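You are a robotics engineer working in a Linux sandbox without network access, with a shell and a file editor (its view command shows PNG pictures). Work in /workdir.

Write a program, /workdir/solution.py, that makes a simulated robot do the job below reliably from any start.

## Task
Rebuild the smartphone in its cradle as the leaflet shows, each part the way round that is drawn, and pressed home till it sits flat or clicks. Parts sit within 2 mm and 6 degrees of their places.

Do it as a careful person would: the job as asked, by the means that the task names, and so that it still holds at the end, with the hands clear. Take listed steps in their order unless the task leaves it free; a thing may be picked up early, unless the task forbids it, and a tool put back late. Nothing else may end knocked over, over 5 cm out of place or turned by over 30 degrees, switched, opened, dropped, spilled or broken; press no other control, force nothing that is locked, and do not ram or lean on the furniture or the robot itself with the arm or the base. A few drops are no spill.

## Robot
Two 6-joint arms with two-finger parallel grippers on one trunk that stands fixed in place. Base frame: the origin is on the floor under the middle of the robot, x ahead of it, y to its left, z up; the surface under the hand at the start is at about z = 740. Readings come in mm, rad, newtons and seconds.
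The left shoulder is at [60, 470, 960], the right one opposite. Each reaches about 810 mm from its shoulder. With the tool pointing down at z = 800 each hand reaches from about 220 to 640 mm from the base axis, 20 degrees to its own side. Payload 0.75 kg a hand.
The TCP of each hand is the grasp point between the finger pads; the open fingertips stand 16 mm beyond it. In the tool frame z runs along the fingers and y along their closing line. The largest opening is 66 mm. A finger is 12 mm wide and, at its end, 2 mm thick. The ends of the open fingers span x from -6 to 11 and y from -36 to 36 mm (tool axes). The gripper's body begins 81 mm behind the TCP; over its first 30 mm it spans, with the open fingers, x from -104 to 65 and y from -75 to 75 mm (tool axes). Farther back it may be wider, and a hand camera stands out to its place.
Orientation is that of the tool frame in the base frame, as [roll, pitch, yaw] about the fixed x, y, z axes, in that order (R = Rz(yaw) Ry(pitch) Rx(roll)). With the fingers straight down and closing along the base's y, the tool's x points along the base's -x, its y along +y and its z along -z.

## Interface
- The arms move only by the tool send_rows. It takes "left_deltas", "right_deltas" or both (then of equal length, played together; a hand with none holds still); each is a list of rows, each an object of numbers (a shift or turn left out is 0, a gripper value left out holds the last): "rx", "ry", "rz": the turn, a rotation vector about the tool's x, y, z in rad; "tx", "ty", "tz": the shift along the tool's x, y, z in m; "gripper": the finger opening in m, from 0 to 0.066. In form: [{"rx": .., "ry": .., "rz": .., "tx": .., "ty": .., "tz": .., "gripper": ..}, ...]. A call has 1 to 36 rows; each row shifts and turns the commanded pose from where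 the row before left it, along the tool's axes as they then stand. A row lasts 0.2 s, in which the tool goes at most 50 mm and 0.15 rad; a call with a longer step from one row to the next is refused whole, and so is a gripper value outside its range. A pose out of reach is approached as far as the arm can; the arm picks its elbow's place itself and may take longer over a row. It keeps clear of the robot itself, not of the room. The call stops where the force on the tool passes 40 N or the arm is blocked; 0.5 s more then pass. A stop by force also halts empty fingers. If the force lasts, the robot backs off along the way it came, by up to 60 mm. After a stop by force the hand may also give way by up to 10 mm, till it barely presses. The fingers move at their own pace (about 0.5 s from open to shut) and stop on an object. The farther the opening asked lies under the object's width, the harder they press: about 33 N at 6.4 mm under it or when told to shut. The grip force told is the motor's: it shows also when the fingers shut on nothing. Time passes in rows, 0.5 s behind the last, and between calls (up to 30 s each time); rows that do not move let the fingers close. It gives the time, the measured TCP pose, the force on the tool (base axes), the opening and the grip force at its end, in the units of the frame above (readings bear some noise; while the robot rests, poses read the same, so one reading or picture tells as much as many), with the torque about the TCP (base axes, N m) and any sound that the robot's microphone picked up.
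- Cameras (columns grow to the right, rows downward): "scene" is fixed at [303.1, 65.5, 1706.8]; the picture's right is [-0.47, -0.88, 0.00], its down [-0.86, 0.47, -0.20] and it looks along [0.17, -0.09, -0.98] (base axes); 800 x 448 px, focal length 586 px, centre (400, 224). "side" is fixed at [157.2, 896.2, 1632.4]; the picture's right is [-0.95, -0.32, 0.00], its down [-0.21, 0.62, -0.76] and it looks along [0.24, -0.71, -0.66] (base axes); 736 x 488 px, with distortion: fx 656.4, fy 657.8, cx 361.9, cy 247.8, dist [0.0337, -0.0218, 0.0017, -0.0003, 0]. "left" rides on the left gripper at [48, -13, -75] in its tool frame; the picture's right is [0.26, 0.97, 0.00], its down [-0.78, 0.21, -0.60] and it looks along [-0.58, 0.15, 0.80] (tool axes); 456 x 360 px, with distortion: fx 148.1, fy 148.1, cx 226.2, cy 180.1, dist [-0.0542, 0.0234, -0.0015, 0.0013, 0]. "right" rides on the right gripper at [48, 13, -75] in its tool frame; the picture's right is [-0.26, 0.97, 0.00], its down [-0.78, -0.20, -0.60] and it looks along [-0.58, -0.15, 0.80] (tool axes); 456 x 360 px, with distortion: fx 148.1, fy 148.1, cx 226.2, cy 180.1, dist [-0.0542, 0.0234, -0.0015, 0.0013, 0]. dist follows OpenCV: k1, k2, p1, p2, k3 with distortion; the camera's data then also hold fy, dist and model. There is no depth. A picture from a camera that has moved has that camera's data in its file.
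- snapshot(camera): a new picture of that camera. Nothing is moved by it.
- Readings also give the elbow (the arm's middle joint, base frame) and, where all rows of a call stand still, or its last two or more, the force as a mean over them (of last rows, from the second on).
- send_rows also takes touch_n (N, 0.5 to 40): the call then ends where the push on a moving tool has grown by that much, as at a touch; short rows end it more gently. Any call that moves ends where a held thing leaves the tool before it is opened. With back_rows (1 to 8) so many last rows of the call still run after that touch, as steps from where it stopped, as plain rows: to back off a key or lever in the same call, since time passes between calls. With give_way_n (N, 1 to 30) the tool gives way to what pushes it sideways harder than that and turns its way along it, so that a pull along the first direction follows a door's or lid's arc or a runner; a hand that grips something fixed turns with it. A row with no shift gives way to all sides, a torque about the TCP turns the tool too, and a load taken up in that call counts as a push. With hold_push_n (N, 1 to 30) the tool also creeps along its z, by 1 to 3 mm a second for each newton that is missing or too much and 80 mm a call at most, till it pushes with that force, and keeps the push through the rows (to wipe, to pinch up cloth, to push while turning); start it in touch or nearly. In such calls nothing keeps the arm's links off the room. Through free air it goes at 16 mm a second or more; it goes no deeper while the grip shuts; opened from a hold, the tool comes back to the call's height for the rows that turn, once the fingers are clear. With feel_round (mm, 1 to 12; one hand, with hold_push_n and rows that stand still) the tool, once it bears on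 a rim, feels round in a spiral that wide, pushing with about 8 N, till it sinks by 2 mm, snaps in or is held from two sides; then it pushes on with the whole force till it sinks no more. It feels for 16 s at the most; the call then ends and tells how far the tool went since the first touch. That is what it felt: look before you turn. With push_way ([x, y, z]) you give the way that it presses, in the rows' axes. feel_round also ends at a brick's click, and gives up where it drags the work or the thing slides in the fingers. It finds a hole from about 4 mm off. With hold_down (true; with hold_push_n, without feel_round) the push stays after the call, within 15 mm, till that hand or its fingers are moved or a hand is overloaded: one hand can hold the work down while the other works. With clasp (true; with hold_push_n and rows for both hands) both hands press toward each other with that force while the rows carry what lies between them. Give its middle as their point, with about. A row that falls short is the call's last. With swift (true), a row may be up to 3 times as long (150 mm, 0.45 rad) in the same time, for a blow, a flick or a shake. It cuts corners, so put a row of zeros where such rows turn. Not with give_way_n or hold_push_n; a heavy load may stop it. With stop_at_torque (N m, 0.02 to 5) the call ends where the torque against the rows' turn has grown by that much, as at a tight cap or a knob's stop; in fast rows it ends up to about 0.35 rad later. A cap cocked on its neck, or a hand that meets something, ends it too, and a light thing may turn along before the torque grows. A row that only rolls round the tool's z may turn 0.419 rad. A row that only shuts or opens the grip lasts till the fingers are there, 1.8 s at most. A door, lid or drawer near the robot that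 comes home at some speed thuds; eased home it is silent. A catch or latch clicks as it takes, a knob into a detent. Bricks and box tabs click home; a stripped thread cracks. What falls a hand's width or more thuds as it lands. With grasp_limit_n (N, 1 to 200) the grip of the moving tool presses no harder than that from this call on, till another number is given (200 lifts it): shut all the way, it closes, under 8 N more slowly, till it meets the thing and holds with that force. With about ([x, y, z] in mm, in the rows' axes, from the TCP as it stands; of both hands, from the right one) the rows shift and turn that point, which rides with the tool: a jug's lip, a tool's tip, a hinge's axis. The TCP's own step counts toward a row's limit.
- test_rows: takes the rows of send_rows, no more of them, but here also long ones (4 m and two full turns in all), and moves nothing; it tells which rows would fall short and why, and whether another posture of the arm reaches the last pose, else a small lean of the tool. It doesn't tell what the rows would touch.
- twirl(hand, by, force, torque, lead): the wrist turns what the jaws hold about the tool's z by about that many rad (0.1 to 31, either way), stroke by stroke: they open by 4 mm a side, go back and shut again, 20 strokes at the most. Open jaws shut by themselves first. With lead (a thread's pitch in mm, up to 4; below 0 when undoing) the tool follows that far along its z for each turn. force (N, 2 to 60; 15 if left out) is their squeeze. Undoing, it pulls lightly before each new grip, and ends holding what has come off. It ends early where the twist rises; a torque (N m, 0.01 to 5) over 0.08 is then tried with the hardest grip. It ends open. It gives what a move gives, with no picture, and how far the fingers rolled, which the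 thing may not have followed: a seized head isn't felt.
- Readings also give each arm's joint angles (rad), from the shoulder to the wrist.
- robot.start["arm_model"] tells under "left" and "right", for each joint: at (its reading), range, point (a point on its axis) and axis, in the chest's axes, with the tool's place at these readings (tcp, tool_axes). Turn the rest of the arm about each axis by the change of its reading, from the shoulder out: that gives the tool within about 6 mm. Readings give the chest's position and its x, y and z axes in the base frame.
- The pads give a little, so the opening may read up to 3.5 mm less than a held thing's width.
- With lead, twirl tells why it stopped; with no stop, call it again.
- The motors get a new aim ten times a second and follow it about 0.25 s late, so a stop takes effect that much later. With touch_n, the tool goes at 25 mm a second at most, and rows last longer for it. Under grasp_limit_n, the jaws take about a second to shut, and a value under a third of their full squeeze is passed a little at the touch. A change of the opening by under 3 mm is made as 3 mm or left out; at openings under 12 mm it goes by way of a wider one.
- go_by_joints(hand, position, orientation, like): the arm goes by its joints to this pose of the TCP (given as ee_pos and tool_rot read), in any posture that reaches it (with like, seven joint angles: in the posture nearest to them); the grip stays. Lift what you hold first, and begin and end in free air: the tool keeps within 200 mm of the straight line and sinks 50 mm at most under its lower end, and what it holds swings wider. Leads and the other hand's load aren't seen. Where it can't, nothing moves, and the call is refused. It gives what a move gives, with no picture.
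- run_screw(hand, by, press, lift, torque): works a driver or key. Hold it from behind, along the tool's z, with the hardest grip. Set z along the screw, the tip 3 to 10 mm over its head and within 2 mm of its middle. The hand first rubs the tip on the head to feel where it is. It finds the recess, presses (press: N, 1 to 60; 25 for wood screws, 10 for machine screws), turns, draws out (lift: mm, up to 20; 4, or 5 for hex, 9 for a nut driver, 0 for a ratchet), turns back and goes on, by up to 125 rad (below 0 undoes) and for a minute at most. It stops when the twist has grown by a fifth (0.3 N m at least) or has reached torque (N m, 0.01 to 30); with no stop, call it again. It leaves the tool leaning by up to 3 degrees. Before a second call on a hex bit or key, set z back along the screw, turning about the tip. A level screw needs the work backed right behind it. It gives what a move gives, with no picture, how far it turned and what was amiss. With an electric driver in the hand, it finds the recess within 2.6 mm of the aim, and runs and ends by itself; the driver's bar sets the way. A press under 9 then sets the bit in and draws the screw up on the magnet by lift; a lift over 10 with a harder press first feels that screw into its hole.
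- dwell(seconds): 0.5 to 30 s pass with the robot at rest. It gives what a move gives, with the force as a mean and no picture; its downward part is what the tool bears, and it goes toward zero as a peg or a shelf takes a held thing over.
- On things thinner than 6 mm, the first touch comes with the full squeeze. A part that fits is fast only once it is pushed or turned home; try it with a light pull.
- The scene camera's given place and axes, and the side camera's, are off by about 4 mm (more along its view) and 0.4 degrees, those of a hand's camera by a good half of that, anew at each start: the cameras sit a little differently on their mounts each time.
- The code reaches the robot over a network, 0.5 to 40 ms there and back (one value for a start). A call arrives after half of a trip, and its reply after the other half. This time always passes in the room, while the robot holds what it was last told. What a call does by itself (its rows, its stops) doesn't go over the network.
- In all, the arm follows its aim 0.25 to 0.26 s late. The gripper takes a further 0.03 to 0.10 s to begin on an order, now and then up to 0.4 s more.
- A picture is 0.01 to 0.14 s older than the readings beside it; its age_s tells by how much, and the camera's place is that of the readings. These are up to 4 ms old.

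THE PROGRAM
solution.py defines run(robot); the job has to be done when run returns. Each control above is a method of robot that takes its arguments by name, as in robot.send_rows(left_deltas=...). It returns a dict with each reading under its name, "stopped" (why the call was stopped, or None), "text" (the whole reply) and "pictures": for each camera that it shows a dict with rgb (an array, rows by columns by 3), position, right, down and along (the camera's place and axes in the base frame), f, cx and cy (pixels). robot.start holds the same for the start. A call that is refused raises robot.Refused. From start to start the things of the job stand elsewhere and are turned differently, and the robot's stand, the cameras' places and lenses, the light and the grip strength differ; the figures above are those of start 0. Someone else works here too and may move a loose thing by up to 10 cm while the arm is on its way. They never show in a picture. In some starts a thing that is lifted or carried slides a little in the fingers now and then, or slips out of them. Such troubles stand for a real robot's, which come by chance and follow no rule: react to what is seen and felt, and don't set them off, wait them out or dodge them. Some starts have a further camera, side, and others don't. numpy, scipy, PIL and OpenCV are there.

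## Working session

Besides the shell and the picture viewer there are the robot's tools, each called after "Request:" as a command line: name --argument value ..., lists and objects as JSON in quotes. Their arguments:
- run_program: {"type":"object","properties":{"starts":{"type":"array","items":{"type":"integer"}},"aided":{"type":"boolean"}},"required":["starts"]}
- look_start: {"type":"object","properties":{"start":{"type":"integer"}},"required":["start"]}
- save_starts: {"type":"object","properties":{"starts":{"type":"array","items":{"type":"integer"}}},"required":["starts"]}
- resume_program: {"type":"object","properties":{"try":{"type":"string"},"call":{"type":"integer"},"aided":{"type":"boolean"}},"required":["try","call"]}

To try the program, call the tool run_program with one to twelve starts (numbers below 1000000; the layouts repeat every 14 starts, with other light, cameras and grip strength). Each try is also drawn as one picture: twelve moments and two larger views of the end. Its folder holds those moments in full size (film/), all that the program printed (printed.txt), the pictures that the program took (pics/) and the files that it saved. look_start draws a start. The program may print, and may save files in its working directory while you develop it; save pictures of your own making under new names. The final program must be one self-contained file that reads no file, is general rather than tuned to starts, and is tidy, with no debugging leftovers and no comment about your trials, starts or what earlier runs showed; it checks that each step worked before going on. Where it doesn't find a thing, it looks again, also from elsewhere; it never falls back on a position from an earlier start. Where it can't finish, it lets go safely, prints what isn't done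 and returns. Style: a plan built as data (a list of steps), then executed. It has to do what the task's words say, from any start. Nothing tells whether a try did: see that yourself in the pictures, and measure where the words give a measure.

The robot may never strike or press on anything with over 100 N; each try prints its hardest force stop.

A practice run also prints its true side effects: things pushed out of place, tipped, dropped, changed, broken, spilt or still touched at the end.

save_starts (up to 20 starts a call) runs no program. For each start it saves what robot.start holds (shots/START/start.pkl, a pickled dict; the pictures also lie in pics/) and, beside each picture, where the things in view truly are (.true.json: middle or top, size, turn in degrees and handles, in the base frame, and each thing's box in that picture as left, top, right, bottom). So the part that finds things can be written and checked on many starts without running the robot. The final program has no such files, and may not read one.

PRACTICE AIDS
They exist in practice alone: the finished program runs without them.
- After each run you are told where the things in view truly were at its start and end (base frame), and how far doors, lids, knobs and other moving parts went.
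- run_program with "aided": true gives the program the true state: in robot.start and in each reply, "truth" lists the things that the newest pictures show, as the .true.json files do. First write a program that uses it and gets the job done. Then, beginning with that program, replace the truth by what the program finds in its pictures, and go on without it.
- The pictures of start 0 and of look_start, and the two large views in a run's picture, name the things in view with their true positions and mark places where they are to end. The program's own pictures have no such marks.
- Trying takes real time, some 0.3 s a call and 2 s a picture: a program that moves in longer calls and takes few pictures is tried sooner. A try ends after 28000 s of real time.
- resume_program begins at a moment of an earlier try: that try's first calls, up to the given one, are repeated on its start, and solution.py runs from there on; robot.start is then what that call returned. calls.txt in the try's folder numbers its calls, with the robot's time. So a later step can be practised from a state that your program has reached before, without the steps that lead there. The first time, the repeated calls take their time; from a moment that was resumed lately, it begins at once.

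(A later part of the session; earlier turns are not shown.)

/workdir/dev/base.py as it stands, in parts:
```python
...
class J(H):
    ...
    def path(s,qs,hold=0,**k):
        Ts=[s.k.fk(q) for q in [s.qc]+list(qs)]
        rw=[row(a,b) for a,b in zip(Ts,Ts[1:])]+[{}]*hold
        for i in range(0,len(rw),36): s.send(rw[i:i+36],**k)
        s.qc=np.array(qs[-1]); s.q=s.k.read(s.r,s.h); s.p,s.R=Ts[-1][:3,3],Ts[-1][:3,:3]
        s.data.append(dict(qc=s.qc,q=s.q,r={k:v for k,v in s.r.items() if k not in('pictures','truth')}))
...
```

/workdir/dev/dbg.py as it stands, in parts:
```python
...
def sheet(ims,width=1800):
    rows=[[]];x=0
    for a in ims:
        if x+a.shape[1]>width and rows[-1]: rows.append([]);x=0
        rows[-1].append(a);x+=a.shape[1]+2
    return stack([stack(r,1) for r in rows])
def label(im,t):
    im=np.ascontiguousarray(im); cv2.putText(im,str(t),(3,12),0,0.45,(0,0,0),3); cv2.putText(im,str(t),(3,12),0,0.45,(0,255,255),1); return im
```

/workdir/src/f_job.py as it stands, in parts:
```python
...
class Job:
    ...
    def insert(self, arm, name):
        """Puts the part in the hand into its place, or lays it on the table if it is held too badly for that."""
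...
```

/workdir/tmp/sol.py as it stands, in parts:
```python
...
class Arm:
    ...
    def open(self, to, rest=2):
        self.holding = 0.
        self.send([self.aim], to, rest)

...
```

Request:
run_program --starts '[28,29,30,32,33,34,35,36]' --aided true

```text
start 28: the program ran to its end; ended at 1863 s after 1107 calls; force stops 0; side effects: none; picture: runs/048_start28/film.png
truly, at the start (base frame, mm): screen frame middle [553.0, 212.0, 756.0], turned -92.0 degrees; earpiece middle [559.0, -226.0, 755.0], turned -86.0 degrees; loudspeaker middle [496.0, -106.0, 756.0], turned -86.0 degrees; vibration unit middle [504.0, -230.0, 756.0], turned -86.0 degrees; main board middle [416.0, 217.0, 755.0], turned -92.0 degrees; flat battery pack middle [420.0, 307.0, 756.0], turned -92.0 degrees; main camera middle [551.0, -102.0, 756.0], turned -86.0 degrees; wide camera middle [555.0, -164.0, 756.0], turned -86.0 degrees; charging socket block middle [500.0, -168.0, 756.0], turned -86.0 degrees; chip shield middle [443.0, -137.0, 754.0], turned -86.0 degrees; card reader middle [447.0, -207.0, 754.0], turned -86.0 degrees; board cover middle [385.0, -131.0, 754.0], turned -86.0 degrees; speaker cover middle [391.0, -220.0, 754.0], turned -86.0 degrees; back cover middle [399.0, 62.0, 744.0], turned 5.0 degrees; module mat middle [470.0, -170.0, 746.0], turned -86.0 degrees; wide plug middle [355.0, -458.0, 744.0], turned -90.0 degrees
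truly, at the end (base frame, mm): screen frame middle [540.0, 45.0, 761.0], turned -90.0 degrees; earpiece middle [596.0, 28.0, 764.0], turned -90.0 degrees; loudspeaker middle [488.0, 61.0, 765.0], turned -90.0 degrees; vibration unit middle [488.0, 24.0, 765.0], turned -90.0 degrees; main board middle [571.0, 45.0, 764.0], turned -90.0 degrees; flat battery pack middle [528.0, 45.0, 765.0], turned -90.0 degrees; main camera middle [594.0, 65.0, 766.0], turned -90.0 degrees; wide camera middle [595.0, 48.0, 765.0], turned -90.0 degrees; charging socket block middle [488.0, 40.0, 765.0], turned -88.0 degrees; chip shield middle [571.0, 57.0, 766.0], turned -90.0 degrees; card reader middle [571.0, 31.0, 766.0], turned -88.0 degrees; board cover middle [572.0, 45.0, 768.0], turned -89.0 degrees; speaker cover middle [488.0, 45.0, 768.0], turned -90.0 degrees; back cover middle [540.0, 45.0, 766.0], turned -90.0 degrees; wide plug middle [355.0, -458.0, 744.0], turned -90.0 degrees; wide parts mat middle [503.0, 259.0, 746.0], turned -92.0 degrees
FINISHED
END calls 1107 pictures 223 cpu 93

start 29: the program ran to its end; ended at 1317 s after 807 calls; force stops 0; side effects: none; picture: runs/048_start29/film.png
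truly, at the start (base frame, mm): screen frame middle [525.0, 181.0, 756.0], turned -90.0 degrees; earpiece middle [600.0, -229.0, 755.0], turned -86.0 degrees; loudspeaker middle [536.0, -109.0, 756.0], turned -86.0 degrees; vibration unit middle [545.0, -233.0, 756.0], turned -86.0 degrees; main board middle [388.0, 181.0, 755.0], turned -90.0 degrees; flat battery pack middle [388.0, 271.0, 756.0], turned -90.0 degrees; main camera middle [591.0, -105.0, 756.0], turned -86.0 degrees; wide camera middle [595.0, -167.0, 756.0], turned -86.0 degrees; charging socket block middle [540.0, -171.0, 756.0], turned -86.0 degrees; chip shield middle [483.0, -140.0, 754.0], turned -86.0 degrees; card reader middle [488.0, -210.0, 754.0], turned -86.0 degrees; board cover middle [425.0, -134.0, 754.0], turned -86.0 degrees; speaker cover middle [432.0, -224.0, 754.0], turned -86.0 degrees; back cover middle [562.0, 311.0, 750.0], turned 135.0 degrees; wide parts mat middle [473.0, 226.0, 746.0], turned -90.0 degrees; module mat middle [510.0, -173.0, 746.0], turned -86.0 degrees
truly, at the end (base frame, mm): screen frame middle [540.0, 45.0, 761.0], turned -90.0 degrees; earpiece middle [596.0, 27.0, 764.0], turned -90.0 degrees; loudspeaker middle [489.0, 61.0, 765.0], turned -90.0 degrees; vibration unit middle [489.0, 24.0, 765.0], turned -90.0 degrees; main board middle [572.0, 45.0, 764.0], turned -90.0 degrees; flat battery pack middle [529.0, 45.0, 765.0], turned -90.0 degrees; main camera middle [594.0, 64.0, 766.0], turned -89.0 degrees; wide camera middle [595.0, 48.0, 765.0], turned -90.0 degrees; charging socket block middle [489.0, 39.0, 765.0], turned -89.0 degrees; chip shield middle [572.0, 56.0, 766.0], turned -90.0 degrees; card reader middle [572.0, 31.0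, 766.0], turned -90.0 degrees; board cover middle [572.0, 45.0, 768.0], turned -90.0 degrees; speaker cover middle [489.0, 45.0, 768.0], turned -89.0 degrees; back cover middle [540.0, 45.0, 766.0], turned -90.0 degrees; wide plug middle [354.0, -458.0, 744.0], turned -90.0 degrees; wide parts mat middle [473.0, 226.0, 746.0], turned -90.0 degrees
FINISHED
END calls 807 pictures 189 cpu 73

start 30: the program ran to its end; ended at 1176 s after 758 calls; force stops 0; side effects: none; picture: runs/048_start30/film.png
truly, at the start (base frame, mm): screen frame middle [552.0, 103.0, 756.0], turned -78.0 degrees; earpiece middle [548.0, -359.0, 755.0], turned -104.0 degrees; loudspeaker middle [526.0, -225.0, 756.0], turned -104.0 degrees; vibration unit middle [495.0, -345.0, 756.0], turned -104.0 degrees; main board middle [418.0, 75.0, 755.0], turned -78.0 degrees; flat battery pack middle [400.0, 163.0, 756.0], turned -78.0 degrees; main camera middle [579.0, -239.0, 756.0], turned -104.0 degrees; wide camera middle [564.0, -299.0, 756.0], turned -104.0 degrees; charging socket block middle [510.0, -285.0, 756.0], turned -104.0 degrees; chip shield middle [466.0, -238.0, 754.0], turned -104.0 degrees; card reader middle [448.0, -306.0, 754.0], turned -104.0 degrees; board cover middle [413.0, -214.0, 754.0], turned -104.0 degrees; speaker cover middle [391.0, -301.0, 754.0], turned -104.0 degrees; back cover middle [525.0, 219.0, 750.0], turned -93.0 degrees; module mat middle [481.0, -278.0, 746.0], turned -104.0 degrees; wide plug middle [354.0, -558.0, 744.0], turned -90.0 degrees
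truly, at the end (base frame, mm): screen frame middle [540.0, -55.0, 761.0], turned -90.0 degrees; earpiece middle [596.0, -72.0, 764.0], turned -90.0 degrees; loudspeaker middle [488.0, -39.0, 765.0], turned -90.0 degrees; vibration unit middle [488.0, -76.0, 765.0], turned -90.0 degrees; main board middle [572.0, -54.0, 764.0], turned -90.0 degrees; flat battery pack middle [529.0, -54.0, 765.0], turned -90.0 degrees; main camera middle [594.0, -35.0, 766.0], turned -89.0 degrees; wide camera middle [595.0, -52.0, 765.0], turned -89.0 degrees; charging socket block middle [489.0, -60.0, 765.0], turned -92.0 degrees; chip shield middle [572.0, -43.0, 766.0], turned -89.0 degrees; card reader middle [572.0, -68.0, 766.0], turned -91.0 degrees; board cover middle [572.0, -55.0, 768.0], turned -89.0 degrees; speaker cover middle [489.0, -55.0, 768.0], turned -91.0 degrees; back cover middle [540.0, -55.0, 766.0], turned -90.0 degrees; module mat middle [481.0, -278.0, 746.0], turned -104.0 degrees; top cap middle [444.0, 505.0, 751.0], turned -90.0 degrees
FINISHED
END calls 758 pictures 174 cpu 65

start 32: the program ran to its end; ended at 1131 s after 721 calls; force stops 0; side effects: none; picture: runs/048_start32/film.png
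truly, at the start (base frame, mm): screen frame middle [570.0, 149.0, 756.0], turned -84.0 degrees; earpiece middle [553.0, -305.0, 755.0], turned -104.0 degrees; loudspeaker middle [530.0, -172.0, 756.0], turned -104.0 degrees; vibration unit middle [500.0, -292.0, 756.0], turned -104.0 degrees; main board middle [434.0, 136.0, 755.0], turned -84.0 degrees; flat battery pack middle [425.0, 225.0, 756.0], turned -84.0 degrees; main camera middle [583.0, -185.0, 756.0], turned -104.0 degrees; wide camera middle [568.0, -245.0, 756.0], turned -104.0 degrees; charging socket block middle [515.0, -232.0, 756.0], turned -104.0 degrees; chip shield middle [470.0, -184.0, 754.0], turned -104.0 degrees; card reader middle [453.0, -252.0, 754.0], turned -104.0 degrees; board cover middle [417.0, -161.0, 754.0], turned -104.0 degrees; speaker cover middle [395.0, -248.0, 754.0], turned -104.0 degrees; back cover middle [534.0, 320.0, 748.0], turned 64.0 degrees; module mat middle [486.0, -224.0, 746.0], turned -104.0 degrees; wide plug middle [354.0, -508.0, 744.0], turned -90.0 degrees
truly, at the end (base frame, mm): screen frame middle [540.0, -5.0, 761.0], turned -90.0 degrees; earpiece middle [596.0, -23.0, 764.0], turned -90.0 degrees; loudspeaker middle [489.0, 11.0, 765.0], turned -90.0 degrees; vibration unit middle [488.0, -26.0, 765.0], turned -91.0 degrees; main board middle [572.0, -5.0, 764.0], turned -90.0 degrees; flat battery pack middle [529.0, -5.0, 765.0], turned -90.0 degrees; main camera middle [594.0, 15.0, 766.0], turned -89.0 degrees; wide camera middle [595.0, -2.0, 765.0], turned -92.0 degrees; charging socket block middle [489.0, -11.0, 765.0], turned -92.0 degrees; chip shield middle [572.0, 6.0, 766.0], turned -92.0 degrees; card reader middle [572.0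, -19.0, 766.0], turned -90.0 degrees; board cover middle [572.0, -5.0, 768.0], turned -90.0 degrees; speaker cover middle [489.0, -5.0, 768.0], turned -90.0 degrees; back cover middle [540.0, -5.0, 766.0], turned -90.0 degrees; module mat middle [486.0, -224.0, 746.0], turned -104.0 degrees; wide plug middle [354.0, -508.0, 744.0], turned -90.0 degrees
FINISHED
END calls 721 pictures 170 cpu 70

start 33: the program ran to its end; ended at 1113 s after 717 calls; force stops 0; side effects: none; picture: runs/048_start33/film.png
truly, at the start (base frame, mm): screen frame middle [545.0, 153.0, 756.0], turned -80.0 degrees; earpiece middle [625.0, -314.0, 755.0], turned -86.0 degrees; loudspeaker middle [562.0, -195.0, 756.0], turned -86.0 degrees; vibration unit middle [570.0, -318.0, 756.0], turned -86.0 degrees; main board middle [410.0, 129.0, 755.0], turned -80.0 degrees; flat battery pack middle [394.0, 217.0, 756.0], turned -80.0 degrees; main camera middle [617.0, -191.0, 756.0], turned -86.0 degrees; wide camera middle [621.0, -252.0, 756.0], turned -86.0 degrees; charging socket block middle [566.0, -256.0, 756.0], turned -86.0 degrees; chip shield middle [509.0, -225.0, 754.0], turned -86.0 degrees; card reader middle [514.0, -295.0, 754.0], turned -86.0 degrees; board cover middle [451.0, -219.0, 754.0], turned -86.0 degrees; speaker cover middle [458.0, -309.0, 754.0], turned -86.0 degrees; back cover middle [559.0, 280.0, 750.0], turned 121.0 degrees; module mat middle [536.0, -259.0, 746.0], turned -86.0 degrees; wide parts mat middle [485.0, 188.0, 746.0], turned -80.0 degrees
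truly, at the end (base frame, mm): screen frame middle [540.0, -54.0, 761.0], turned -90.0 degrees; earpiece middle [596.0, -72.0, 764.0], turned -90.0 degrees; loudspeaker middle [489.0, -39.0, 765.0], turned -91.0 degrees; vibration unit middle [489.0, -76.0, 765.0], turned -90.0 degrees; main board middle [572.0, -54.0, 764.0], turned -90.0 degrees; flat battery pack middle [529.0, -54.0, 765.0], turned -90.0 degrees; main camera middle [594.0, -35.0, 766.0], turned -93.0 degrees; wide camera middle [595.0, -51.0, 765.0], turned -91.0 degrees; charging socket block middle [489.0, -60.0, 765.0], turned -92.0 degrees; chip shield middle [572.0, -43.0, 766.0], turned -91.0 degrees; card reader middle [572.0, -68.0, 766.0], turned -91.0 degrees; board cover middle [572.0, -54.0, 768.0], turned -91.0 degrees; speaker cover middle [489.0, -54.0, 768.0], turned -90.0 degrees; back cover middle [540.0, -54.0, 766.0], turned -90.0 degrees; power button middle [385.0, 470.0, 754.0], turned -90.0 degrees; top cap middle [444.0, 505.0, 751.0], turned -90.0 degrees
FINISHED
END calls 717 pictures 176 cpu 72

start 34: the program ran to its end; ended at 1221 s after 758 calls; force stops 0; side effects: none; picture: runs/048_start34/film.png
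truly, at the start (base frame, mm): screen frame middle [540.0, 188.0, 756.0], turned -101.0 degrees; earpiece middle [575.0, -265.0, 755.0], turned -100.0 degrees; loudspeaker middle [542.0, -134.0, 756.0], turned -100.0 degrees; vibration unit middle [521.0, -256.0, 756.0], turned -100.0 degrees; main board middle [405.0, 215.0, 755.0], turned -101.0 degrees; flat battery pack middle [423.0, 303.0, 756.0], turned -101.0 degrees; main camera middle [596.0, -143.0, 756.0], turned -100.0 degrees; wide camera middle [585.0, -204.0, 756.0], turned -100.0 degrees; charging socket block middle [531.0, -195.0, 756.0], turned -100.0 degrees; chip shield middle [483.0, -151.0, 754.0], turned -100.0 degrees; card reader middle [471.0, -220.0, 754.0], turned -100.0 degrees; board cover middle [428.0, -131.0, 754.0], turned -100.0 degrees; speaker cover middle [413.0, -220.0, 754.0], turned -100.0 degrees; back cover middle [523.0, 305.0, 750.0], turned -15.0 degrees; wide plug middle [354.0, -458.0, 744.0], turned -90.0 degrees; module mat middle [501.0, -190.0, 746.0], turned -100.0 degrees
truly, at the end (base frame, mm): screen frame middle [540.0, 45.0, 761.0], turned -90.0 degrees; earpiece middle [596.0, 27.0, 764.0], turned -90.0 degrees; loudspeaker middle [488.0, 60.0, 765.0], turned -90.0 degrees; vibration unit middle [488.0, 23.0, 765.0], turned -90.0 degrees; main board middle [572.0, 45.0, 764.0], turned -90.0 degrees; flat battery pack middle [529.0, 45.0, 765.0], turned -90.0 degrees; main camera middle [594.0, 64.0, 766.0], turned -89.0 degrees; wide camera middle [595.0, 48.0, 765.0], turned -91.0 degrees; charging socket block middle [489.0, 39.0, 765.0], turned -90.0 degrees; chip shield middle [572.0, 56.0, 766.0], turned -92.0 degrees; card reader middle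 [572.0, 31.0, 766.0], turned -91.0 degrees; board cover middle [572.0, 45.0, 768.0], turned -90.0 degrees; speaker cover middle [489.0, 45.0, 768.0], turned -90.0 degrees; back cover middle [540.0, 45.0, 766.0], turned -90.0 degrees; wide plug middle [354.0, -458.0, 744.0], turned -90.0 degrees; wide parts mat middle [498.0, 242.0, 746.0], turned -101.0 degrees
FINISHED
END calls 758 pictures 180 cpu 71

start 35: the program ran to its end; ended at 1187 s after 751 calls; force stops 0; side effects: none; picture: runs/048_start35/film.png
truly, at the start (base frame, mm): screen frame middle [565.0, 200.0, 756.0], turned -94.0 degrees; earpiece middle [579.0, -274.0, 755.0], turned -95.0 degrees; loudspeaker middle [535.0, -146.0, 756.0], turned -95.0 degrees; vibration unit middle [524.0, -270.0, 756.0], turned -95.0 degrees; main board middle [429.0, 211.0, 755.0], turned -94.0 degrees; flat battery pack middle [436.0, 300.0, 756.0], turned -94.0 degrees; main camera middle [590.0, -151.0, 756.0], turned -95.0 degrees; wide camera middle [584.0, -213.0, 756.0], turned -95.0 degrees; charging socket block middle [529.0, -208.0, 756.0], turned -95.0 degrees; chip shield middle [478.0, -168.0, 754.0], turned -95.0 degrees; card reader middle [472.0, -238.0, 754.0], turned -95.0 degrees; board cover middle [422.0, -153.0, 754.0], turned -95.0 degrees; speaker cover middle [414.0, -243.0, 754.0], turned -95.0 degrees; back cover middle [496.0, 121.0, 750.0], turned -102.0 degrees; module mat middle [500.0, -205.0, 746.0], turned -95.0 degrees; wide plug middle [354.0, -458.0, 744.0], turned -90.0 degrees
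truly, at the end (base frame, mm): screen frame middle [540.0, 45.0, 761.0], turned -90.0 degrees; earpiece middle [596.0, 27.0, 764.0], turned -90.0 degrees; loudspeaker middle [488.0, 61.0, 765.0], turned -90.0 degrees; vibration unit middle [489.0, 23.0, 765.0], turned -90.0 degrees; main board middle [572.0, 45.0, 764.0], turned -90.0 degrees; flat battery pack middle [529.0, 45.0, 765.0], turned -90.0 degrees; main camera middle [594.0, 64.0, 766.0], turned -88.0 degrees; wide camera middle [595.0, 48.0, 765.0], turned -91.0 degrees; charging socket block middle [488.0, 39.0, 765.0], turned -90.0 degrees; chip shield middle [572.0, 56.0, 766.0], turned -93.0 degrees; card reader middle [572.0, 31.0, 766.0], turned -90.0 degrees; board cover middle [572.0, 45.0, 768.0], turned -90.0 degrees; speaker cover middle [488.0, 45.0, 768.0], turned -90.0 degrees; back cover middle [540.0, 45.0, 766.0], turned -90.0 degrees; wide plug middle [354.0, -458.0, 744.0], turned -90.0 degrees; wide parts mat middle [517.0, 249.0, 746.0], turned -94.0 degrees
FINISHED
END calls 751 pictures 176 cpu 69

start 36: the program ran to its end; ended at 1085 s after 691 calls; force stops 0; side effects: none; picture: runs/048_start36/film.png
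truly, at the start (base frame, mm): screen frame middle [553.0, 155.0, 756.0], turned -75.0 degrees; earpiece middle [607.0, -311.0, 755.0], turned -93.0 degrees; loudspeaker middle [559.0, -184.0, 756.0], turned -93.0 degrees; vibration unit middle [553.0, -308.0, 756.0], turned -93.0 degrees; main board middle [421.0, 120.0, 755.0], turned -75.0 degrees; flat battery pack middle [398.0, 207.0, 756.0], turned -75.0 degrees; main camera middle [614.0, -187.0, 756.0], turned -93.0 degrees; wide camera middle [611.0, -249.0, 756.0], turned -93.0 degrees; charging socket block middle [556.0, -246.0, 756.0], turned -93.0 degrees; chip shield middle [503.0, -208.0, 754.0], turned -93.0 degrees; card reader middle [499.0, -278.0, 754.0], turned -93.0 degrees; board cover middle [446.0, -195.0, 754.0], turned -93.0 degrees; speaker cover middle [442.0, -285.0, 754.0], turned -93.0 degrees; back cover middle [510.0, 272.0, 750.0], turned 53.0 degrees; module mat middle [526.0, -244.0, 746.0], turned -93.0 degrees; wide plug middle [354.0, -558.0, 744.0], turned -90.0 degrees
truly, at the end (base frame, mm): screen frame middle [540.0, -55.0, 761.0], turned -90.0 degrees; earpiece middle [596.0, -72.0, 764.0], turned -90.0 degrees; loudspeaker middle [488.0, -39.0, 765.0], turned -90.0 degrees; vibration unit middle [488.0, -76.0, 765.0], turned -91.0 degrees; main board middle [572.0, -54.0, 764.0], turned -90.0 degrees; flat battery pack middle [529.0, -55.0, 765.0], turned -90.0 degrees; main camera middle [594.0, -35.0, 766.0], turned -92.0 degrees; wide camera middle [595.0, -52.0, 765.0], turned -92.0 degrees; charging socket block middle [489.0, -60.0, 765.0], turned -93.0 degrees; chip shield middle [572.0, -43.0, 766.0], turned -89.0 degrees; card reader middle [572.0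, -68.0, 766.0], turned -92.0 degrees; board cover middle [572.0, -55.0, 768.0], turned -92.0 degrees; speaker cover middle [489.0, -55.0, 768.0], turned -91.0 degrees; back cover middle [540.0, -55.0, 766.0], turned -90.0 degrees; top cap middle [444.0, 505.0, 751.0], turned -90.0 degrees; module mat middle [526.0, -244.0, 746.0], turned -93.0 degrees
FINISHED
END calls 691 pictures 170 cpu 71
```

```bash
cd /workdir; cp -r src tmp/src_048; python3 tmp/sum.py $(ls runs | grep ^048) | cut -c1-230
```

```text
== 048_start28
screen fr: l0/28t0 <stopped  (): the held thing left t> DROP@27 found l0/28t0 H2/0.0 (0.2,0.2) @56
earpiece: r0/28> l0/28t8 D0.2 (0.2,0.2) @107
wide came: r0/28> l0/36t2 MISS12 l0/36t4 found l0/36t2 H1/0.0 (0.2,1.3) P12+ (0.3,0.1) @190
main came: r0/28> l0/36t0 H0/0.0 (0.3,0.9) P12+ (0.1,-0.0) @248
vibration: r0/28t0 D0.5 (0.2,0.1) @288
loudspeak: r90/36t0 D0.2 (0.2,0.4) @324
charging : r90/36t0 H4/0.0 (0.8,1.5) P12+ (0.5,0.4) @371
main boar: l0/36t0 D-0.2 (0.0,0.4) @411
card read: r0/28> l0/36t2 MISS12 l0/36t2 MISS13 l-90/36t8 MISS12 l0/36t2 l0/36t2 MISS13 l-93/32t4 MISS12 l-95/32t4 MISS12 r97/37t10 MISS11 l-97/30t0 MISS12 l-99/38t0 MISS12 l2/38t0 MISS13 l1/47t0 H5/0.0 (0.3,1.5) P7+ (0.4,0.5) @72
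chip shie: r0/28> found r90/28> l0/36t0 MISS12 l0/36t0 l0/36t0 MISS12 l0/36t0 l0/36t0 H3/0.0 (0.2,1.3) P7+ (0.1,0.1) @846
battery: l0/28t0 D-0.4 (0.5,0.9) @883
speaker c: r0/36t4 found r180/28> l0/28t0 H1/0.0 (0.2,0.5)s2 P17+ (0.7,-0.2) @957
board cov: r0/28> found r0/28> l0/36t0 H0/0.0 (0.5,1.4) P17+ (0.3,0.4) @1026
back cove: r0/28> found l180/28> l0/28t0 H2/0.0 (0.4,0.3) P22+ (0.4,-0.7) @1106
 FINISHED END calls 1107 pictures 223 cpu 93
== 048_start29
screen fr: l0/28t0 H3/0.0 (0.2,0.2) @42
earpiece: r0/28> l0/28t0 D-0.3 (0.2,0.3) @97
wide came: r0/28> l0/36t0 H0/0.0 (0.6,1.2) P17+ (0.1,0.2) @156
main came: r0/28> l0/36t0 H2/0.0 (0.2,1.1) P12+ (0.2,0.1) @216
vibration: r0/28t0 D0.8 (0.6,0.8) @258
loudspeak: r90/36t0 D0.5 (0.5,0.4) @295
charging : r90/28t2 H4/0.0 (0.5,1.4) P17+ (0.5,0.5) @342
main boar: l0/28t0 D1.1 D0.8 (0.2,0.2) @383
card read: r0/28> l0/36t0 H2/0.0 (0.2,1.5) P7+ (0.3,0.3) @444
chip shie: r0/28> l0/28t0 H3/0.0 (2.8,1.2)[y-1 t2] l-90/36t0 H3/0.0 (1.5,0.9)[y6 t2] P12+ (0.8,-0.3)[y5 t2] @544
  ? mai (5.3,2.2) l0/36t0 D-0.5 mai (0.4,0.2) @586
battery: l0/28t0 D-0.3 (0.2,0.9) @622
speaker c: r0/36t6 H5/0.0 (0.2,0.7)s2 P17+ (0.6,0.2) @676
board cov: r0/28> l0/36t0 H1/0.0 (0.4,1.1) P17+ (0.3,-0.1) @744
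back cove: l0/28t0 H4/0.0 (0.4,0.2) P22+ (0.7,-1.0) @806
 FINISHED END calls 807 pictures 189 cpu 73
== 048_start30
screen fr: l0/28> r0/28t0 H0/0.0 (0.3,0.1) @61
earpiece: r0/28t0 D-0.7 (0.2,0.1) @96
wide came: r0/36t0 H0/0.0 (0.2,1.2) P7+ (0.4,0.4) @137
main came: r0/36t2 H6/0.0 (0.3,0.9) P12+ (0.2,-0.1) @185
vibration: r0/28t0 D-1.3 D-9.8 D-5.8 SHIFT r90/28t0 D0.5 (0.6,0.3) @284
loudspeak: r0/28t0 D0.5 (0.3,0.2) @319
charging : r0/28t0 H0/0.0 (0.4,1.3) P12+ (0.3,0.2) @357
main boar: r0/28t0 D-0.1 (0.2,0.4) @405
card read: r0/28t0 H3/0.0 (0.7,1.3) P7+ (0.4,0.1) @445
chip shie: r0/36t0 H6/0.0 (0.6,1.1) P12+ (0.2,0.4) @494
battery: l0/28> r0/28t0 D-0.3 (0.4,0.7) @562
speaker c: r0/28t0 H4/0.0 (0.3,0.9)s2 P17+ (0.7,-0.5) @613
board cov: r0/28t0 H3/0.0 (0.6,1.4) P12+ (0.3,0.5) @663
back cove: l0/28> r0/28t0 H10/0.0 (0.5,0.2) P22+ (0.9,-1.0) @757
 FINISHED END calls 758 pictures 174 cpu 65
== 048_start32
screen fr: l0/36t4 H0/0.0 (0.3,0.2) @40
earpiece: r0/28t10 D0.1 (0.2,0.2) @72
wide came: r0/36t16 H5/0.0 (0.3,1.3) P7+ (0.3,0.5) @117
main came: r0/28> l0/36t10 H2/0.0 (0.4,1.0) P12+ (0.2,0.0) @183
vibration: r0/28t0 D0.8 (0.3,0.1) @226
loudspeak: r0/28t0 D0.6 (0.3,0.1) @264
charging : r0/28t0 H5/0.0 (0.4,1.5) P12+ (0.3,0.4) @310
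main boar: l0/36t10 D-2.4 D0.3 (0.2,0.4) @354
card read: r0/36t4 H4/0.0 (0.6,1.3) P7+ (0.2,0.3) @404
chip shie: r0/36t12 H10/0.0 (0.5,1.2) P12+ (0.6,0.0) @469
battery: l0/36t0 D0.3 (0.5,0.5) @511
speaker c: r0/28t0 H5/0.0 (0.2,1.6) P17+ (0.4,-0.2) @565
board cov: r0/36t8 H0/0.0 (0.5,1.4) P17+ (0.5,0.3) @613
back cove: l0/20t12 l0/20t12 l1/22t6 H13/0.0 (0.7,6.0)[y0 t6] r-4/35t0 H6/0.0 (0.9,0.1) P17+ (0.7,-1.1) @720
 FINISHED END calls 721 pictures 170 cpu 70
== 048_start33
screen fr: l0/28> r0/28t0 H1/0.0 (0.4,0.1) @51
earpiece: r0/28t0 D-0.3 (0.1,0.2) @87
wide came: r0/36t0 H3/0.0 (0.1,1.3) P12+ (0.3,0.5) @134
main came: r0/36t4 H2/0.0 (0.7,0.9) P12+ (0.4,-0.2) @175
vibration: r0/28t0 D0.5 (0.3,0.1) @210
loudspeak: r0/28t0 D-0.2 (0.2,0.1) @242
charging : r0/28t0 H0/0.7 (0.4,1.3) P12+ (0.5,0.3) @282
  ? vib (3.0,1.7) lou (0.3,0.1) r90/28t0 D-0.7 vib (0.3,0.0) @325
main boar: l0/28> r0/28t0 D-2.5 D-0.6 (0.3,0.4) @379
card read: r0/28t0 H5/0.0 (0.7,1.4) P7+ (0.3,0.2) @421
chip shie: r0/36t0 H1/0.0 (0.3,1.7) P12+ (0.3,0.7) @471
battery: l0/28> r0/28t0 D-0.3 (0.2,0.6) @531
speaker c: r0/28t0 H3/0.0 (0.4,0.8)s2 P17+ (0.4,-0.3) @579
board cov: r0/36t0 H0/0.0 (0.9,1.9) P17+ (0.7,0.4) @630
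back cove: l180/28> r0/28t0 H4/0.0 (0.8,0.0) P22+ (0.8,-0.8) @716
 FINISHED END calls 717 pictures 176 cpu 72
== 048_start34
screen fr: l0/28t0 H0/0.0 (0.4,0.3) @39
earpiece: r0/28> l0/28t0 D-0.3 (0.5,0.1) @90
wide came: r0/28> l0/36t0 H2/0.0 (0.3,1.2) P12+ (0.3,0.4) @150
main came: r0/28> l0/36t0 H0/0.0 (0.5,0.9) P12+ (0.5,0.2) @209
vibration: r0/28t0 D-0.4 (0.4,0.4) @246
loudspeak: r90/36t0 D-0.6 (0.2,0.3) @280
charging : r90/36t0 H0/0.0 (0.5,1.5) P17- (0.3,1.3) P17+ (0.3,0.4) @343
main boar: l0/28t0 D-1.3 D0.5 (0.3,-0.1) @383
card read: r0/28> l0/36t0 H0/0.0 (0.3,1.8) P7+ (0.4,0.6) @440
chip shie: r0/28> l0/28t0 H1/0.0 (0.7,1.3) P7+ (0.7,0.3) @505
battery: l-90/28> l0/28t0 D0.6 (0.3,0.5) @565
speaker c: r0/36t4 H2/0.0 (0.4,1.0) P17+ (0.4,-0.6) @618
board cov: r0/28> l0/36t0 H0/0.0 (0.3,1.3) P17+ (0.1,0.2) @690
back cove: l0/28t0 H15/0.0 (0.7,0.1) P17+ (1.1,-0.9) @757
 FINISHED END calls 758 pictures 180 cpu 71
== 048_start35
screen fr: l0/28t0 H2/0.0 (0.2,0.4) @39
earpiece: r0/28> l0/28t0 D0.2 (0.6,0.5) @89
wide came: r0/28> l0/36t0 H1/0.0 (0.1,1.3) P12+ (0.3,0.2) @154
main came: r0/28> l0/36t0 H4/0.0 (0.2,1.0) P17+ (0.4,0.0) @224
vibration: r0/28t0 D0.5 (0.3,0.1) @265
loudspeak: r90/36t0 D0.1 (0.1,0.2) @304
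charging : r90/36t0 H3/0.0 (0.3,1.5) P17- (0.5,1.5) P12+ (0.1,0.5) @367
main boar: l0/28t0 D-0.3 (0.3,0.2) @404
card read: r0/28> l0/28t2 H2/0.0 (0.3,1.7) P7+ (0.3,0.8) @462
chip shie: r0/28> l0/28t0 H2/0.0 (0.5,1.5) P12+ (0.7,0.2) @535
battery: l0/36t0 D-0.1 (0.2,0.6) @573
speaker c: r0/36t4 H2/0.0 (1.1,1.4) P17+ (0.5,0.0) @628
board cov: r0/28> l0/36t0 H0/0.0 (0.6,1.2) P17+ (0.3,0.2) @693
back cove: l0/28t0 H6/0.0 (0.8,0.5) P17+ (0.8,-0.8) @750
 FINISHED END calls 751 pictures 176 cpu 69
== 048_start36
screen fr: l0/28> r0/28t0 H1/0.0 (0.3,0.3) @54
earpiece: r0/28t0 D-1.1 D-0.6 (0.2,0.4) @102
wide came: r0/36t0 H1/0.0 (0.2,1.5) P12+ (0.4,0.5) @146
main came: r0/36t6 H2/0.0 (0.6,0.7) P7+ (0.5,-0.3) @189
vibration: r0/28t0 D0.6 (0.2,0.1) @227
loudspeak: r0/28t0 D-0.6 (0.2,0.1) @258
charging : r0/28t0 H0/0.4 (0.2,1.7) P12+ (0.4,0.6) @296
main boar: l0/28> r0/28t0 D-0.2 (0.1,0.1) @353
card read: r0/28t0 H1/0.0 (0.5,1.5) P7+ (0.4,0.3) @396
chip shie: r0/36t0 H1/0.0 (0.7,1.1) P12+ (0.4,0.1) @442
battery: l0/28> r0/28t0 D-0.2 (0.3,0.6) @499
speaker c: r0/28t0 H0/0.0 (0.2,1.2) P17+ (0.5,-0.5) @549
board cov: r0/36t0 H7/0.0 (1.1,1.4) P17+ (1.1,0.8) @607
back cove: l180/28> r0/28t0 H0/0.0 (1.1,0.1) P17+ (0.7,-0.7) @690
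 FINISHED END calls 691 pictures 170 cpu 71
```

```bash
cd /workdir; awk '/LEG card reader left/{f=1} f{print; n++} n>42{exit}' runs/048_start28/trace.txt | cut -c1-175 | sed 's/ q \[.*//'
```

```text
LEG card reader left cost 3.7 heading 0 lean 36 tilt [0. 2.]
   run t=720.0 miss [-3.22 -0.64 -0.44] [-8.48  7.37  0.43] F [-4.  10.7  2.7] sag [ -2.  -2.   1. -13.  11.  -5.]
  picture 99 t=720.0
   see l module mat      like 0.79 sup 0.57 shift [-0.43 -0.41 -0.1 ] [-5.  0. -0.] chi 1.9 blur 0.55
   see l card reader     like 0.91 sup 0.77 shift [-0.99 -0.69 -0.07] [ -0.  -0. -15.] chi 0.6 blur 0.55
   OFFSET card reader [-181.31  -71.38  -24.88    0.3    -2.58  -11.81]
   run t=722.0 miss [-1.14  0.64  0.8 ] [2.49 4.37 3.1 ] F [-3.6  8.1  2.2] sag [ -3.  -2.   1. -12.  14.  -4.]
  picture 100 t=722.0
   see l module mat      like 0.77 sup 0.56 shift [-0.01 -0.4  -0.23] [ 1.  1. -1.] chi 1.6 blur 0.55
   see l card reader     like 0.94 sup 0.72 shift [ 0.23 -0.05 -0.03] [-0.  0. -6.] chi 1.0 blur 0.55
   OFFSET card reader [-181.18  -71.36  -24.89    0.27   -2.47  -17.67]
   run t=725.2 miss [1.35 0.68 0.11] [ 3.52 -3.3   1.59] F [-3.7 10.   3.2] sag [-2. -1.  1. -9. 11. -3.]
   run t=727.0 miss [ 0.84  0.28 -0.11] [ 2.92 -0.4   1.05] F [-3.6 10.1  3.4] sag [-2. -1.  1. -7. 12. -2.]
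   run t=728.7 miss [ 0.67  2.51 -3.73] [ 0.15  5.65 -3.26] F [-4.4 10.6  5.7] sag [-2. -0. -0. -8. 14. -2.]
   run t=730.5 miss [ 2.07  2.3  -2.89] [4.03 2.25 1.69] F [-6.2 10.4  5.5] sag [-1.  0. -1. -7. 15. -2.]
   run t=732.2 miss [ 1.16  2.85 -3.44] [5.85 5.11 2.9 ] F [-5.4 10.9  6.8] sag [-1.  1. -2. -6. 16. -1.]
   run t=733.9 miss [ 0.88  2.36 -3.53] [4.25 5.16 4.76] F [-5.8 10.7  7.3] sag [-1.  1. -2. -5. 17.  0.]
   run t=735.7 miss [ 0.75  2.33 -3.44] [3.52 6.28 3.15] F [-6.2 10.1  8.3] sag [-0.  2. -3. -4. 18.  1.]
   run t=737.4 miss [ 0.85  2.77 -3.34] [1.83 5.61 6.99] F [-6.8 10.8  7.2] sag [-0.  3. -4. -4. 20.  3.]
   run t=739.1 miss [ 0.85  2.01 -3.28] [ 1.48 -0.23  2.95] F [-6.1 10.3  8.5] sag [ 0.  3. -4. -4. 20.  4.]
   run t=740.9 miss [ 0.35  2.54 -3.62] [5.83 3.22 0.9 ] F [-3.   2.3  8. ] sag [ 0.  3. -5. -3. 21.  4.]
   run t=742.6 miss [ 0.51  1.99 -3.52] [2.05 7.3  0.02] F [-6.8 10.5  9. ] sag [ 0.  4. -6. -3. 22.  4.]
   run t=744.4 miss [ 0.86  1.86 -3.62] [5.28 6.95 2.4 ] F [-5.5  7.  10.2] sag [ 1.  4. -6. -2. 24.  5.]
   run t=746.1 miss [ 0.64  2.05 -3.71] [3.43 3.5  3.17] F [-4.5  4.7  8.4] sag [ 1.  5. -7. -1. 24.  6.]
   run t=747.8 miss [ 0.8   1.92 -3.62] [4.52 7.03 6.85] F [-5.9 10.1 10.3] sag [ 1.  5. -8. -0. 26.  8.]
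   shut [ 0.8   1.92 -3.62] width 28.8 of 17
LEG card reader left cost 5.2 heading 0 lean 36 tilt [0. 2.]
   run t=752.6 miss [-3.76 -7.68  8.51] [-11.06 -11.34 -15.73] F [-4.4 10.3  2.7] sag [-1.  1. -4. -7. 21.  1.]
  picture 101 t=752.6
   see l module mat      like 0.79 sup 0.55 shift [-0.07 -0.06 -0.09] [-1.  1.  0.] chi 0.7 blur 0.55
   see l card reader     like 0.93 sup 0.80 shift [-0.15 -0.06 -0.41] [-9.  2.  3.] chi 0.4 blur 0.55
   OFFSET card reader [-181.32  -71.4   -25.27   -8.62   -0.37  -14.93]
   run t=754.5 miss [-1.12 -1.31 -0.31] [0.51 2.73 2.08] F [-4.9 10.2  6.6] sag [-2.  1. -5. -5. 24.  3.]
   run t=756.2 miss [ 0.92 -0.68  1.6 ] [-4.63 -3.74 -6.48] F [-5.  11.2  6.9] sag [-2.  1. -4. -7. 23.  0.]
  picture 102 t=756.2
   see l module mat      like 0.77 sup 0.56 shift [-0.   -0.14 -0.27] [1. 2. 0.] chi 1.0 blur 0.55
   see l card reader     like 0.96 sup 0.75 shift [ 0.03 -0.03  0.01] [-20.  25.  -5.] chi 0.8 blur 0.55
   OFFSET card reader [-181.33  -71.39  -25.26  -28.32   24.81  -19.82]
   run t=759.5 miss [ 0.63 -0.25  0.77] [-0.75 -4.41  0.83] F [-5.1 10.6  6.2] sag [-2.  0. -4. -8. 21.  1.]
   run t=761.2 miss [ 1.78  1.53 -4.09] [ 7.13  2.46 -1.  ] F [-7.3 13.8 10.5] sag [-1.  1. -5. -6. 22.  1.]
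   run t=762.9 miss [ 1.76  3.43 -3.46] [ 2.82 -0.83  3.12] F [-7.1  8.6  9.9] sag [-1.  1. -6. -5. 22.  2.]
   run t=764.6 miss [ 1.59  4.81 -3.21] [3.9  3.91 7.75] F [-7.1 10.4  9.7] sag [-0.  2. -7. -4. 24.  3.]
   run t=766.4 miss [ 1.48  4.92 -3.13] [5.64 5.75 6.88] F [-6.6 10.9 11.1] sag [-0.  3. -7. -3. 25.  5.]
```

```bash
cd /workdir; awk '/CK .* held chip shield/{c++} c==2{print; n++} n>34{exit}' runs/048_start29/trace.txt | cut -c1-175 | sed 's/ sag \[.*//' | grep -v 'see l cradle\|see l screen'; grep -h -B1 '   room' runs/048_*/trace.txt | grep -A1 'HOVER c[ha][ir]' | grep -v '^--' | paste - - | cut -c1-110
```

```text
CK 477 held chip shield t=787 truth [395.0, 3.0, 767.0] yaw -91.0 tilt 1 [765.0, 769.0]
   run t=790.1 miss [ 1.58 -0.51  3.01] [ 5.22 -8.15 -1.5 ] F [-9.5 10.9  1.7]
  picture 110 t=790.1
   see l main board      like 0.91 sup 0.71 shift [ 0.01 -0.   -0.02] [ 0.  0. -2.] chi 0.5 blur 0.55
   see l chip shield     like 0.87 sup 0.72 shift [0.31 0.24 0.11] [28. -1.  9.] chi 0.6 blur 0.55
   OFFSET chip shield [-1.77  0.43 18.46 24.85  8.51 11.7 ]
   run t=792.1 miss [2.77 2.29 0.71] [-3.41 -7.02  3.95] F [-9.9 11.1  2.1]
  picture 111 t=792.1
   see l main board      like 0.91 sup 0.67 shift [ 0.    0.05 -0.02] [ 0.  0. -1.] chi 0.4 blur 0.55
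   see l chip shield     like 0.81 sup 0.67 shift [0.02 0.08 0.17] [32. -2.  2.] chi 0.5 blur 0.55
   OFFSET chip shield [-2.64 -2.13 10.32 35.05  2.68 -0.78]
   run t=794.3 miss [0.21 1.15 0.13] [4.58 1.93 2.24] F [-7.   6.   1.5]
   run t=796.0 miss [-0.38 -1.35  0.94] [-7.58 -4.34 -4.14] F [-8.7 10.5  2.5]
   run t=797.7 miss [ 0.18 -0.65  0.99] [ 0.3  -2.17 -2.08] F [-8.8  8.8  3. ]
   run t=799.5 miss [ 0.97 -0.96 -0.41] [ 2.03 -2.15 -3.27] F [-9.2  9.5  2. ]
   run t=801.2 miss [ 0.56 -0.36  1.11] [-2.3  -2.18  1.39] F [-9.7  8.7  3.7]
   run t=803.0 miss [-0.97  0.04  0.45] [-2.14 -7.27 -3.3 ] F [-10.3   9.9   2.7]
   run t=804.7 miss [-0.24  0.37  0.7 ] [ 3.05 -3.12 -2.74] F [-10.2  10.8   2.8]
  HOVER chip shield 3 lift 0.0 [ 0.23 -0.39  2.32] [-3.  3.  3.]
   room 3.5
   run t=809.2 miss [-0.7  -0.29 -0.45] [-3.13 -2.12 -0.61] F [-7.9  7.7  1.8]
  picture 112 t=809.2
   see l main board      like 0.20 sup 0.17 shift [0.25 0.06 0.  ] [-0.  0.  4.] chi 0.5 blur 0.55
   see l main board      like 0.87 sup 0.61 shift [ 3.04 -1.43  0.25] [ 25.  -0. 171.] chi 1.6 blur 0.55
   see l chip shield     like 0.92 sup 0.74 shift [-0.73  0.91  1.33] [ -11.  -20. -173.] chi 3.1 blur 0.55
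   run t=812.0 miss [ 0.73  1.16 -2.66] [ 0.44 11.25  6.67] F [-4.2  6.8  2.2]
  picture 113 t=812.0
  HOVER card reader 5 lift 0.0 [-0.25 -0.4   3.63] [-5. -0. -0.]	   room 10
  HOVER chip shield 3 lift 0.0 [0.55 0.13 3.28] [ 3. -1.  3.]	   room 10
  HOVER card reader 2 lift 0.0 [0.43 0.16 2.8 ] [-1. -1. -2.]	   room 10
  HOVER chip shield 3 lift 0.0 [ 0.23 -0.39  2.32] [-3.  3.  3.]	   room 3.5
  HOVER chip shield 3 lift 0.0 [ 0.48 -0.36  2.68] [-3.  4. -3.]	   room 5
  HOVER card reader 3 lift 0.0 [0.52 0.09 2.64] [ 0.  2. -3.]	   room 10
  HOVER chip shield 6 lift 0.0 [ 0.11 -0.09  2.08] [-2. -3. -0.]	   room 5
  HOVER card reader 4 lift 0.0 [-0.2  -0.62  3.3 ] [32. -3. -1.]	   room 10
  HOVER chip shield 10 lift 0.0 [ 0.08 -1.01  7.36] [385.   4.  -2.]	   room 3.5
  HOVER card reader 5 lift 0.0 [0.01 0.03 3.17] [-1.  4.  0.]	   room 10
  HOVER chip shield 1 lift 0.0 [0.14 0.4  2.4 ] [ 5. -1.  6.]	   room 5
  HOVER card reader 0 lift 0.0 [-0.45  0.14  2.98] [-9.  3. -1.]	   room 10
  HOVER chip shield 1 lift 0.0 [0.36 0.49 3.21] [3. 2. 0.]	   room 10
  HOVER card reader 2 lift 0.0 [-0.53  0.04  3.57] [1. 5. 2.]	   room 10
  HOVER chip shield 2 lift 0.0 [-0.06  0.61  3.23] [ 3.  4. -1.]	   room 10
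  HOVER card reader 1 lift 0.0 [ 0.15 -0.05  2.68] [-1. -0. -5.]	   room 10
  HOVER chip shield 1 lift 0.0 [0.42 0.35 2.82] [ 0.  4. -4.]	   room 5
```

```bash
cd /workdir; cat tmp/raw.py; python3 - <<'E'
import pickle,cv2,numpy as np
L=pickle.load(open('runs/048_start28/log.pkl','rb'))
cv2.imwrite('tmp/v.png',np.hstack([cv2.resize(L[i]['pic']['rgb'][::-1,::-1,::-1],None,fx=1.5,fy=1.5) for i in (100,102)]))
for i in (100,102):
    l=L[i]; print({n:(l['world']@l['poses'][n])[:3,3].round(1) for n in ('back cover','card reader','left tool','module mat')})
E
grep -n "FOUND back\|^back cover" runs/048_start28/trace.txt
```

```text
import sys,pickle; sys.path.insert(0,'/workdir/dev')
import cv2,numpy as np,dbg
# raw.py RUN scale i j k ...  (pictures turned so that +x is up when the hand heads ahead)
L=pickle.load(open(f'/workdir/runs/{sys.argv[1]}/log.pkl','rb')); k=float(sys.argv[2])
ims=[dbg.label(cv2.resize(np.ascontiguousarray(L[int(i)]['pic']['rgb'][:240,80:380,::-1]),None,fx=k,fy=k,interpolation=cv2.INTER_CUBIC),f"{i} {L[int(i)]['cam'][0]} {L[int(i)]['tag']}") for i in sys.argv[3:]]
cv2.imwrite('/workdir/tmp/v.png',dbg.sheet(ims,1850))
{'back cover': array([409.1,  65.4, 741. ]), 'card reader': array([398. , -38.1, 740. ]), 'left tool': array([390.6, -38.6, 762.2]), 'module mat': array([ 477.7, -166.9,  745.6])}
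{'back cover': array([409.1,  65.4, 741. ]), 'card reader': array([398. , -38.1, 739.6]), 'left tool': array([388.6, -37.3, 761.1]), 'module mat': array([ 477.7, -166.9,  745.7])}
64:FOUND back cover [413.66  67.17 740.22   2.28  -0.12  96.13]
83:back cover [411.03  64.   740.25   2.24  -0.25  95.8 ]
1880:FOUND back cover [435.7  -27.63 736.93  -1.1    0.79  98.44]
```

View /workdir/tmp/v.png

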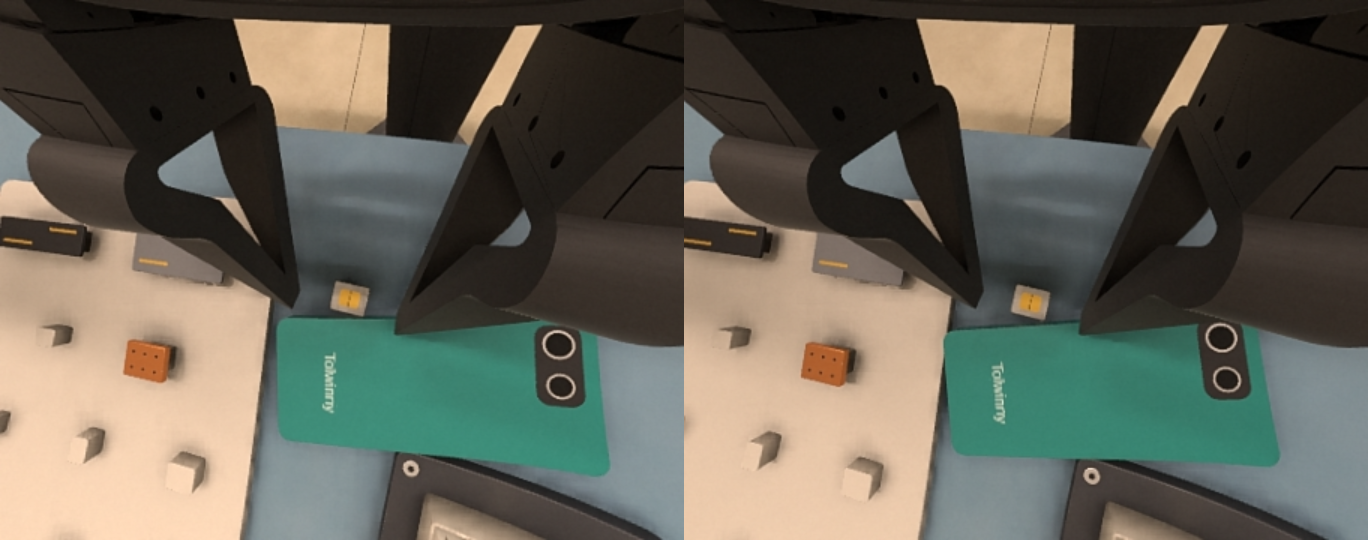

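```bash
cd /workdir; python3 - <<'E'
import pickle,cv2,numpy as np,sys
sys.path.insert(0,'dev'); import dbg
L=pickle.load(open('runs/048_start28/log.pkl','rb'))
idx=[i for i,l in enumerate(L[:60]) if np.linalg.norm(l['poses'].get('back cover',np.eye(4)*999)[:3,3])<190]
print(idx)
idx=idx[:2]+idx[2::max(1,len(idx)//9)][:10]
cv2.imwrite('tmp/v.png',dbg.sheet([dbg.label(cv2.resize(L[i]['pic']['rgb'][:260,:,::-1],None,fx=.9,fy=.9),f"{i} {L[i]['cam']} {L[i]['tag']}") for i in idx],1700))
E
sed -n 1,90p runs/048_start28/trace.txt | grep -n "back cover\|picture" | head -20
```

```text
[0, 1, 13, 17, 18, 19, 28, 29, 30, 31, 33, 34, 45, 46, 47]
2:  picture 0 t=12.7
17:  picture 1 t=16.3
32:  picture 2 t=19.2
42:   candidate back cover [698.65 413.22 740.01] -68.0 0.00 0.00
43:   candidate back cover [698.65 413.22 740.01] 112.0 0.00 0.00
44:   candidate back cover [469.35 388.65 740.01] -75.0 0.63 -0.00
45:   candidate back cover [464.43 408.31 740.01] 105.0 0.00 0.00
46:   candidate back cover [477.49 357.66 742.96] 105.0 0.63 0.21
47:   candidate back cover [692.09 427.96 740.01] -68.0 -0.00 0.01
48:   candidate back cover [459.52 426.32 740.01] 105.0 0.94 -0.10
49:   candidate back cover [472.62 375.55 740.01] -75.0 0.00 0.00
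51:  picture 3 t=23.3
61:   candidate back cover [413.63  67.03 740.01] 98.0 0.81 0.69
62:   see l back cover      like 0.81 sup 0.69 shift [0.29 0.08 0.14] [ 18. -24. -24.] chi 0.6 blur 0.55
63:   see l back cover      like 0.80 sup 0.68 shift [-0.   -0.07  0.08] [ 4. -4.  0.] chi 0.2 blur 0.56
64:FOUND back cover [413.66  67.17 740.22   2.28  -0.12  96.13]
66:  picture 4 t=30.2
83:back cover [411.03  64.   740.25   2.24  -0.25  95.8 ]
87:  picture 5 t=37.6
```

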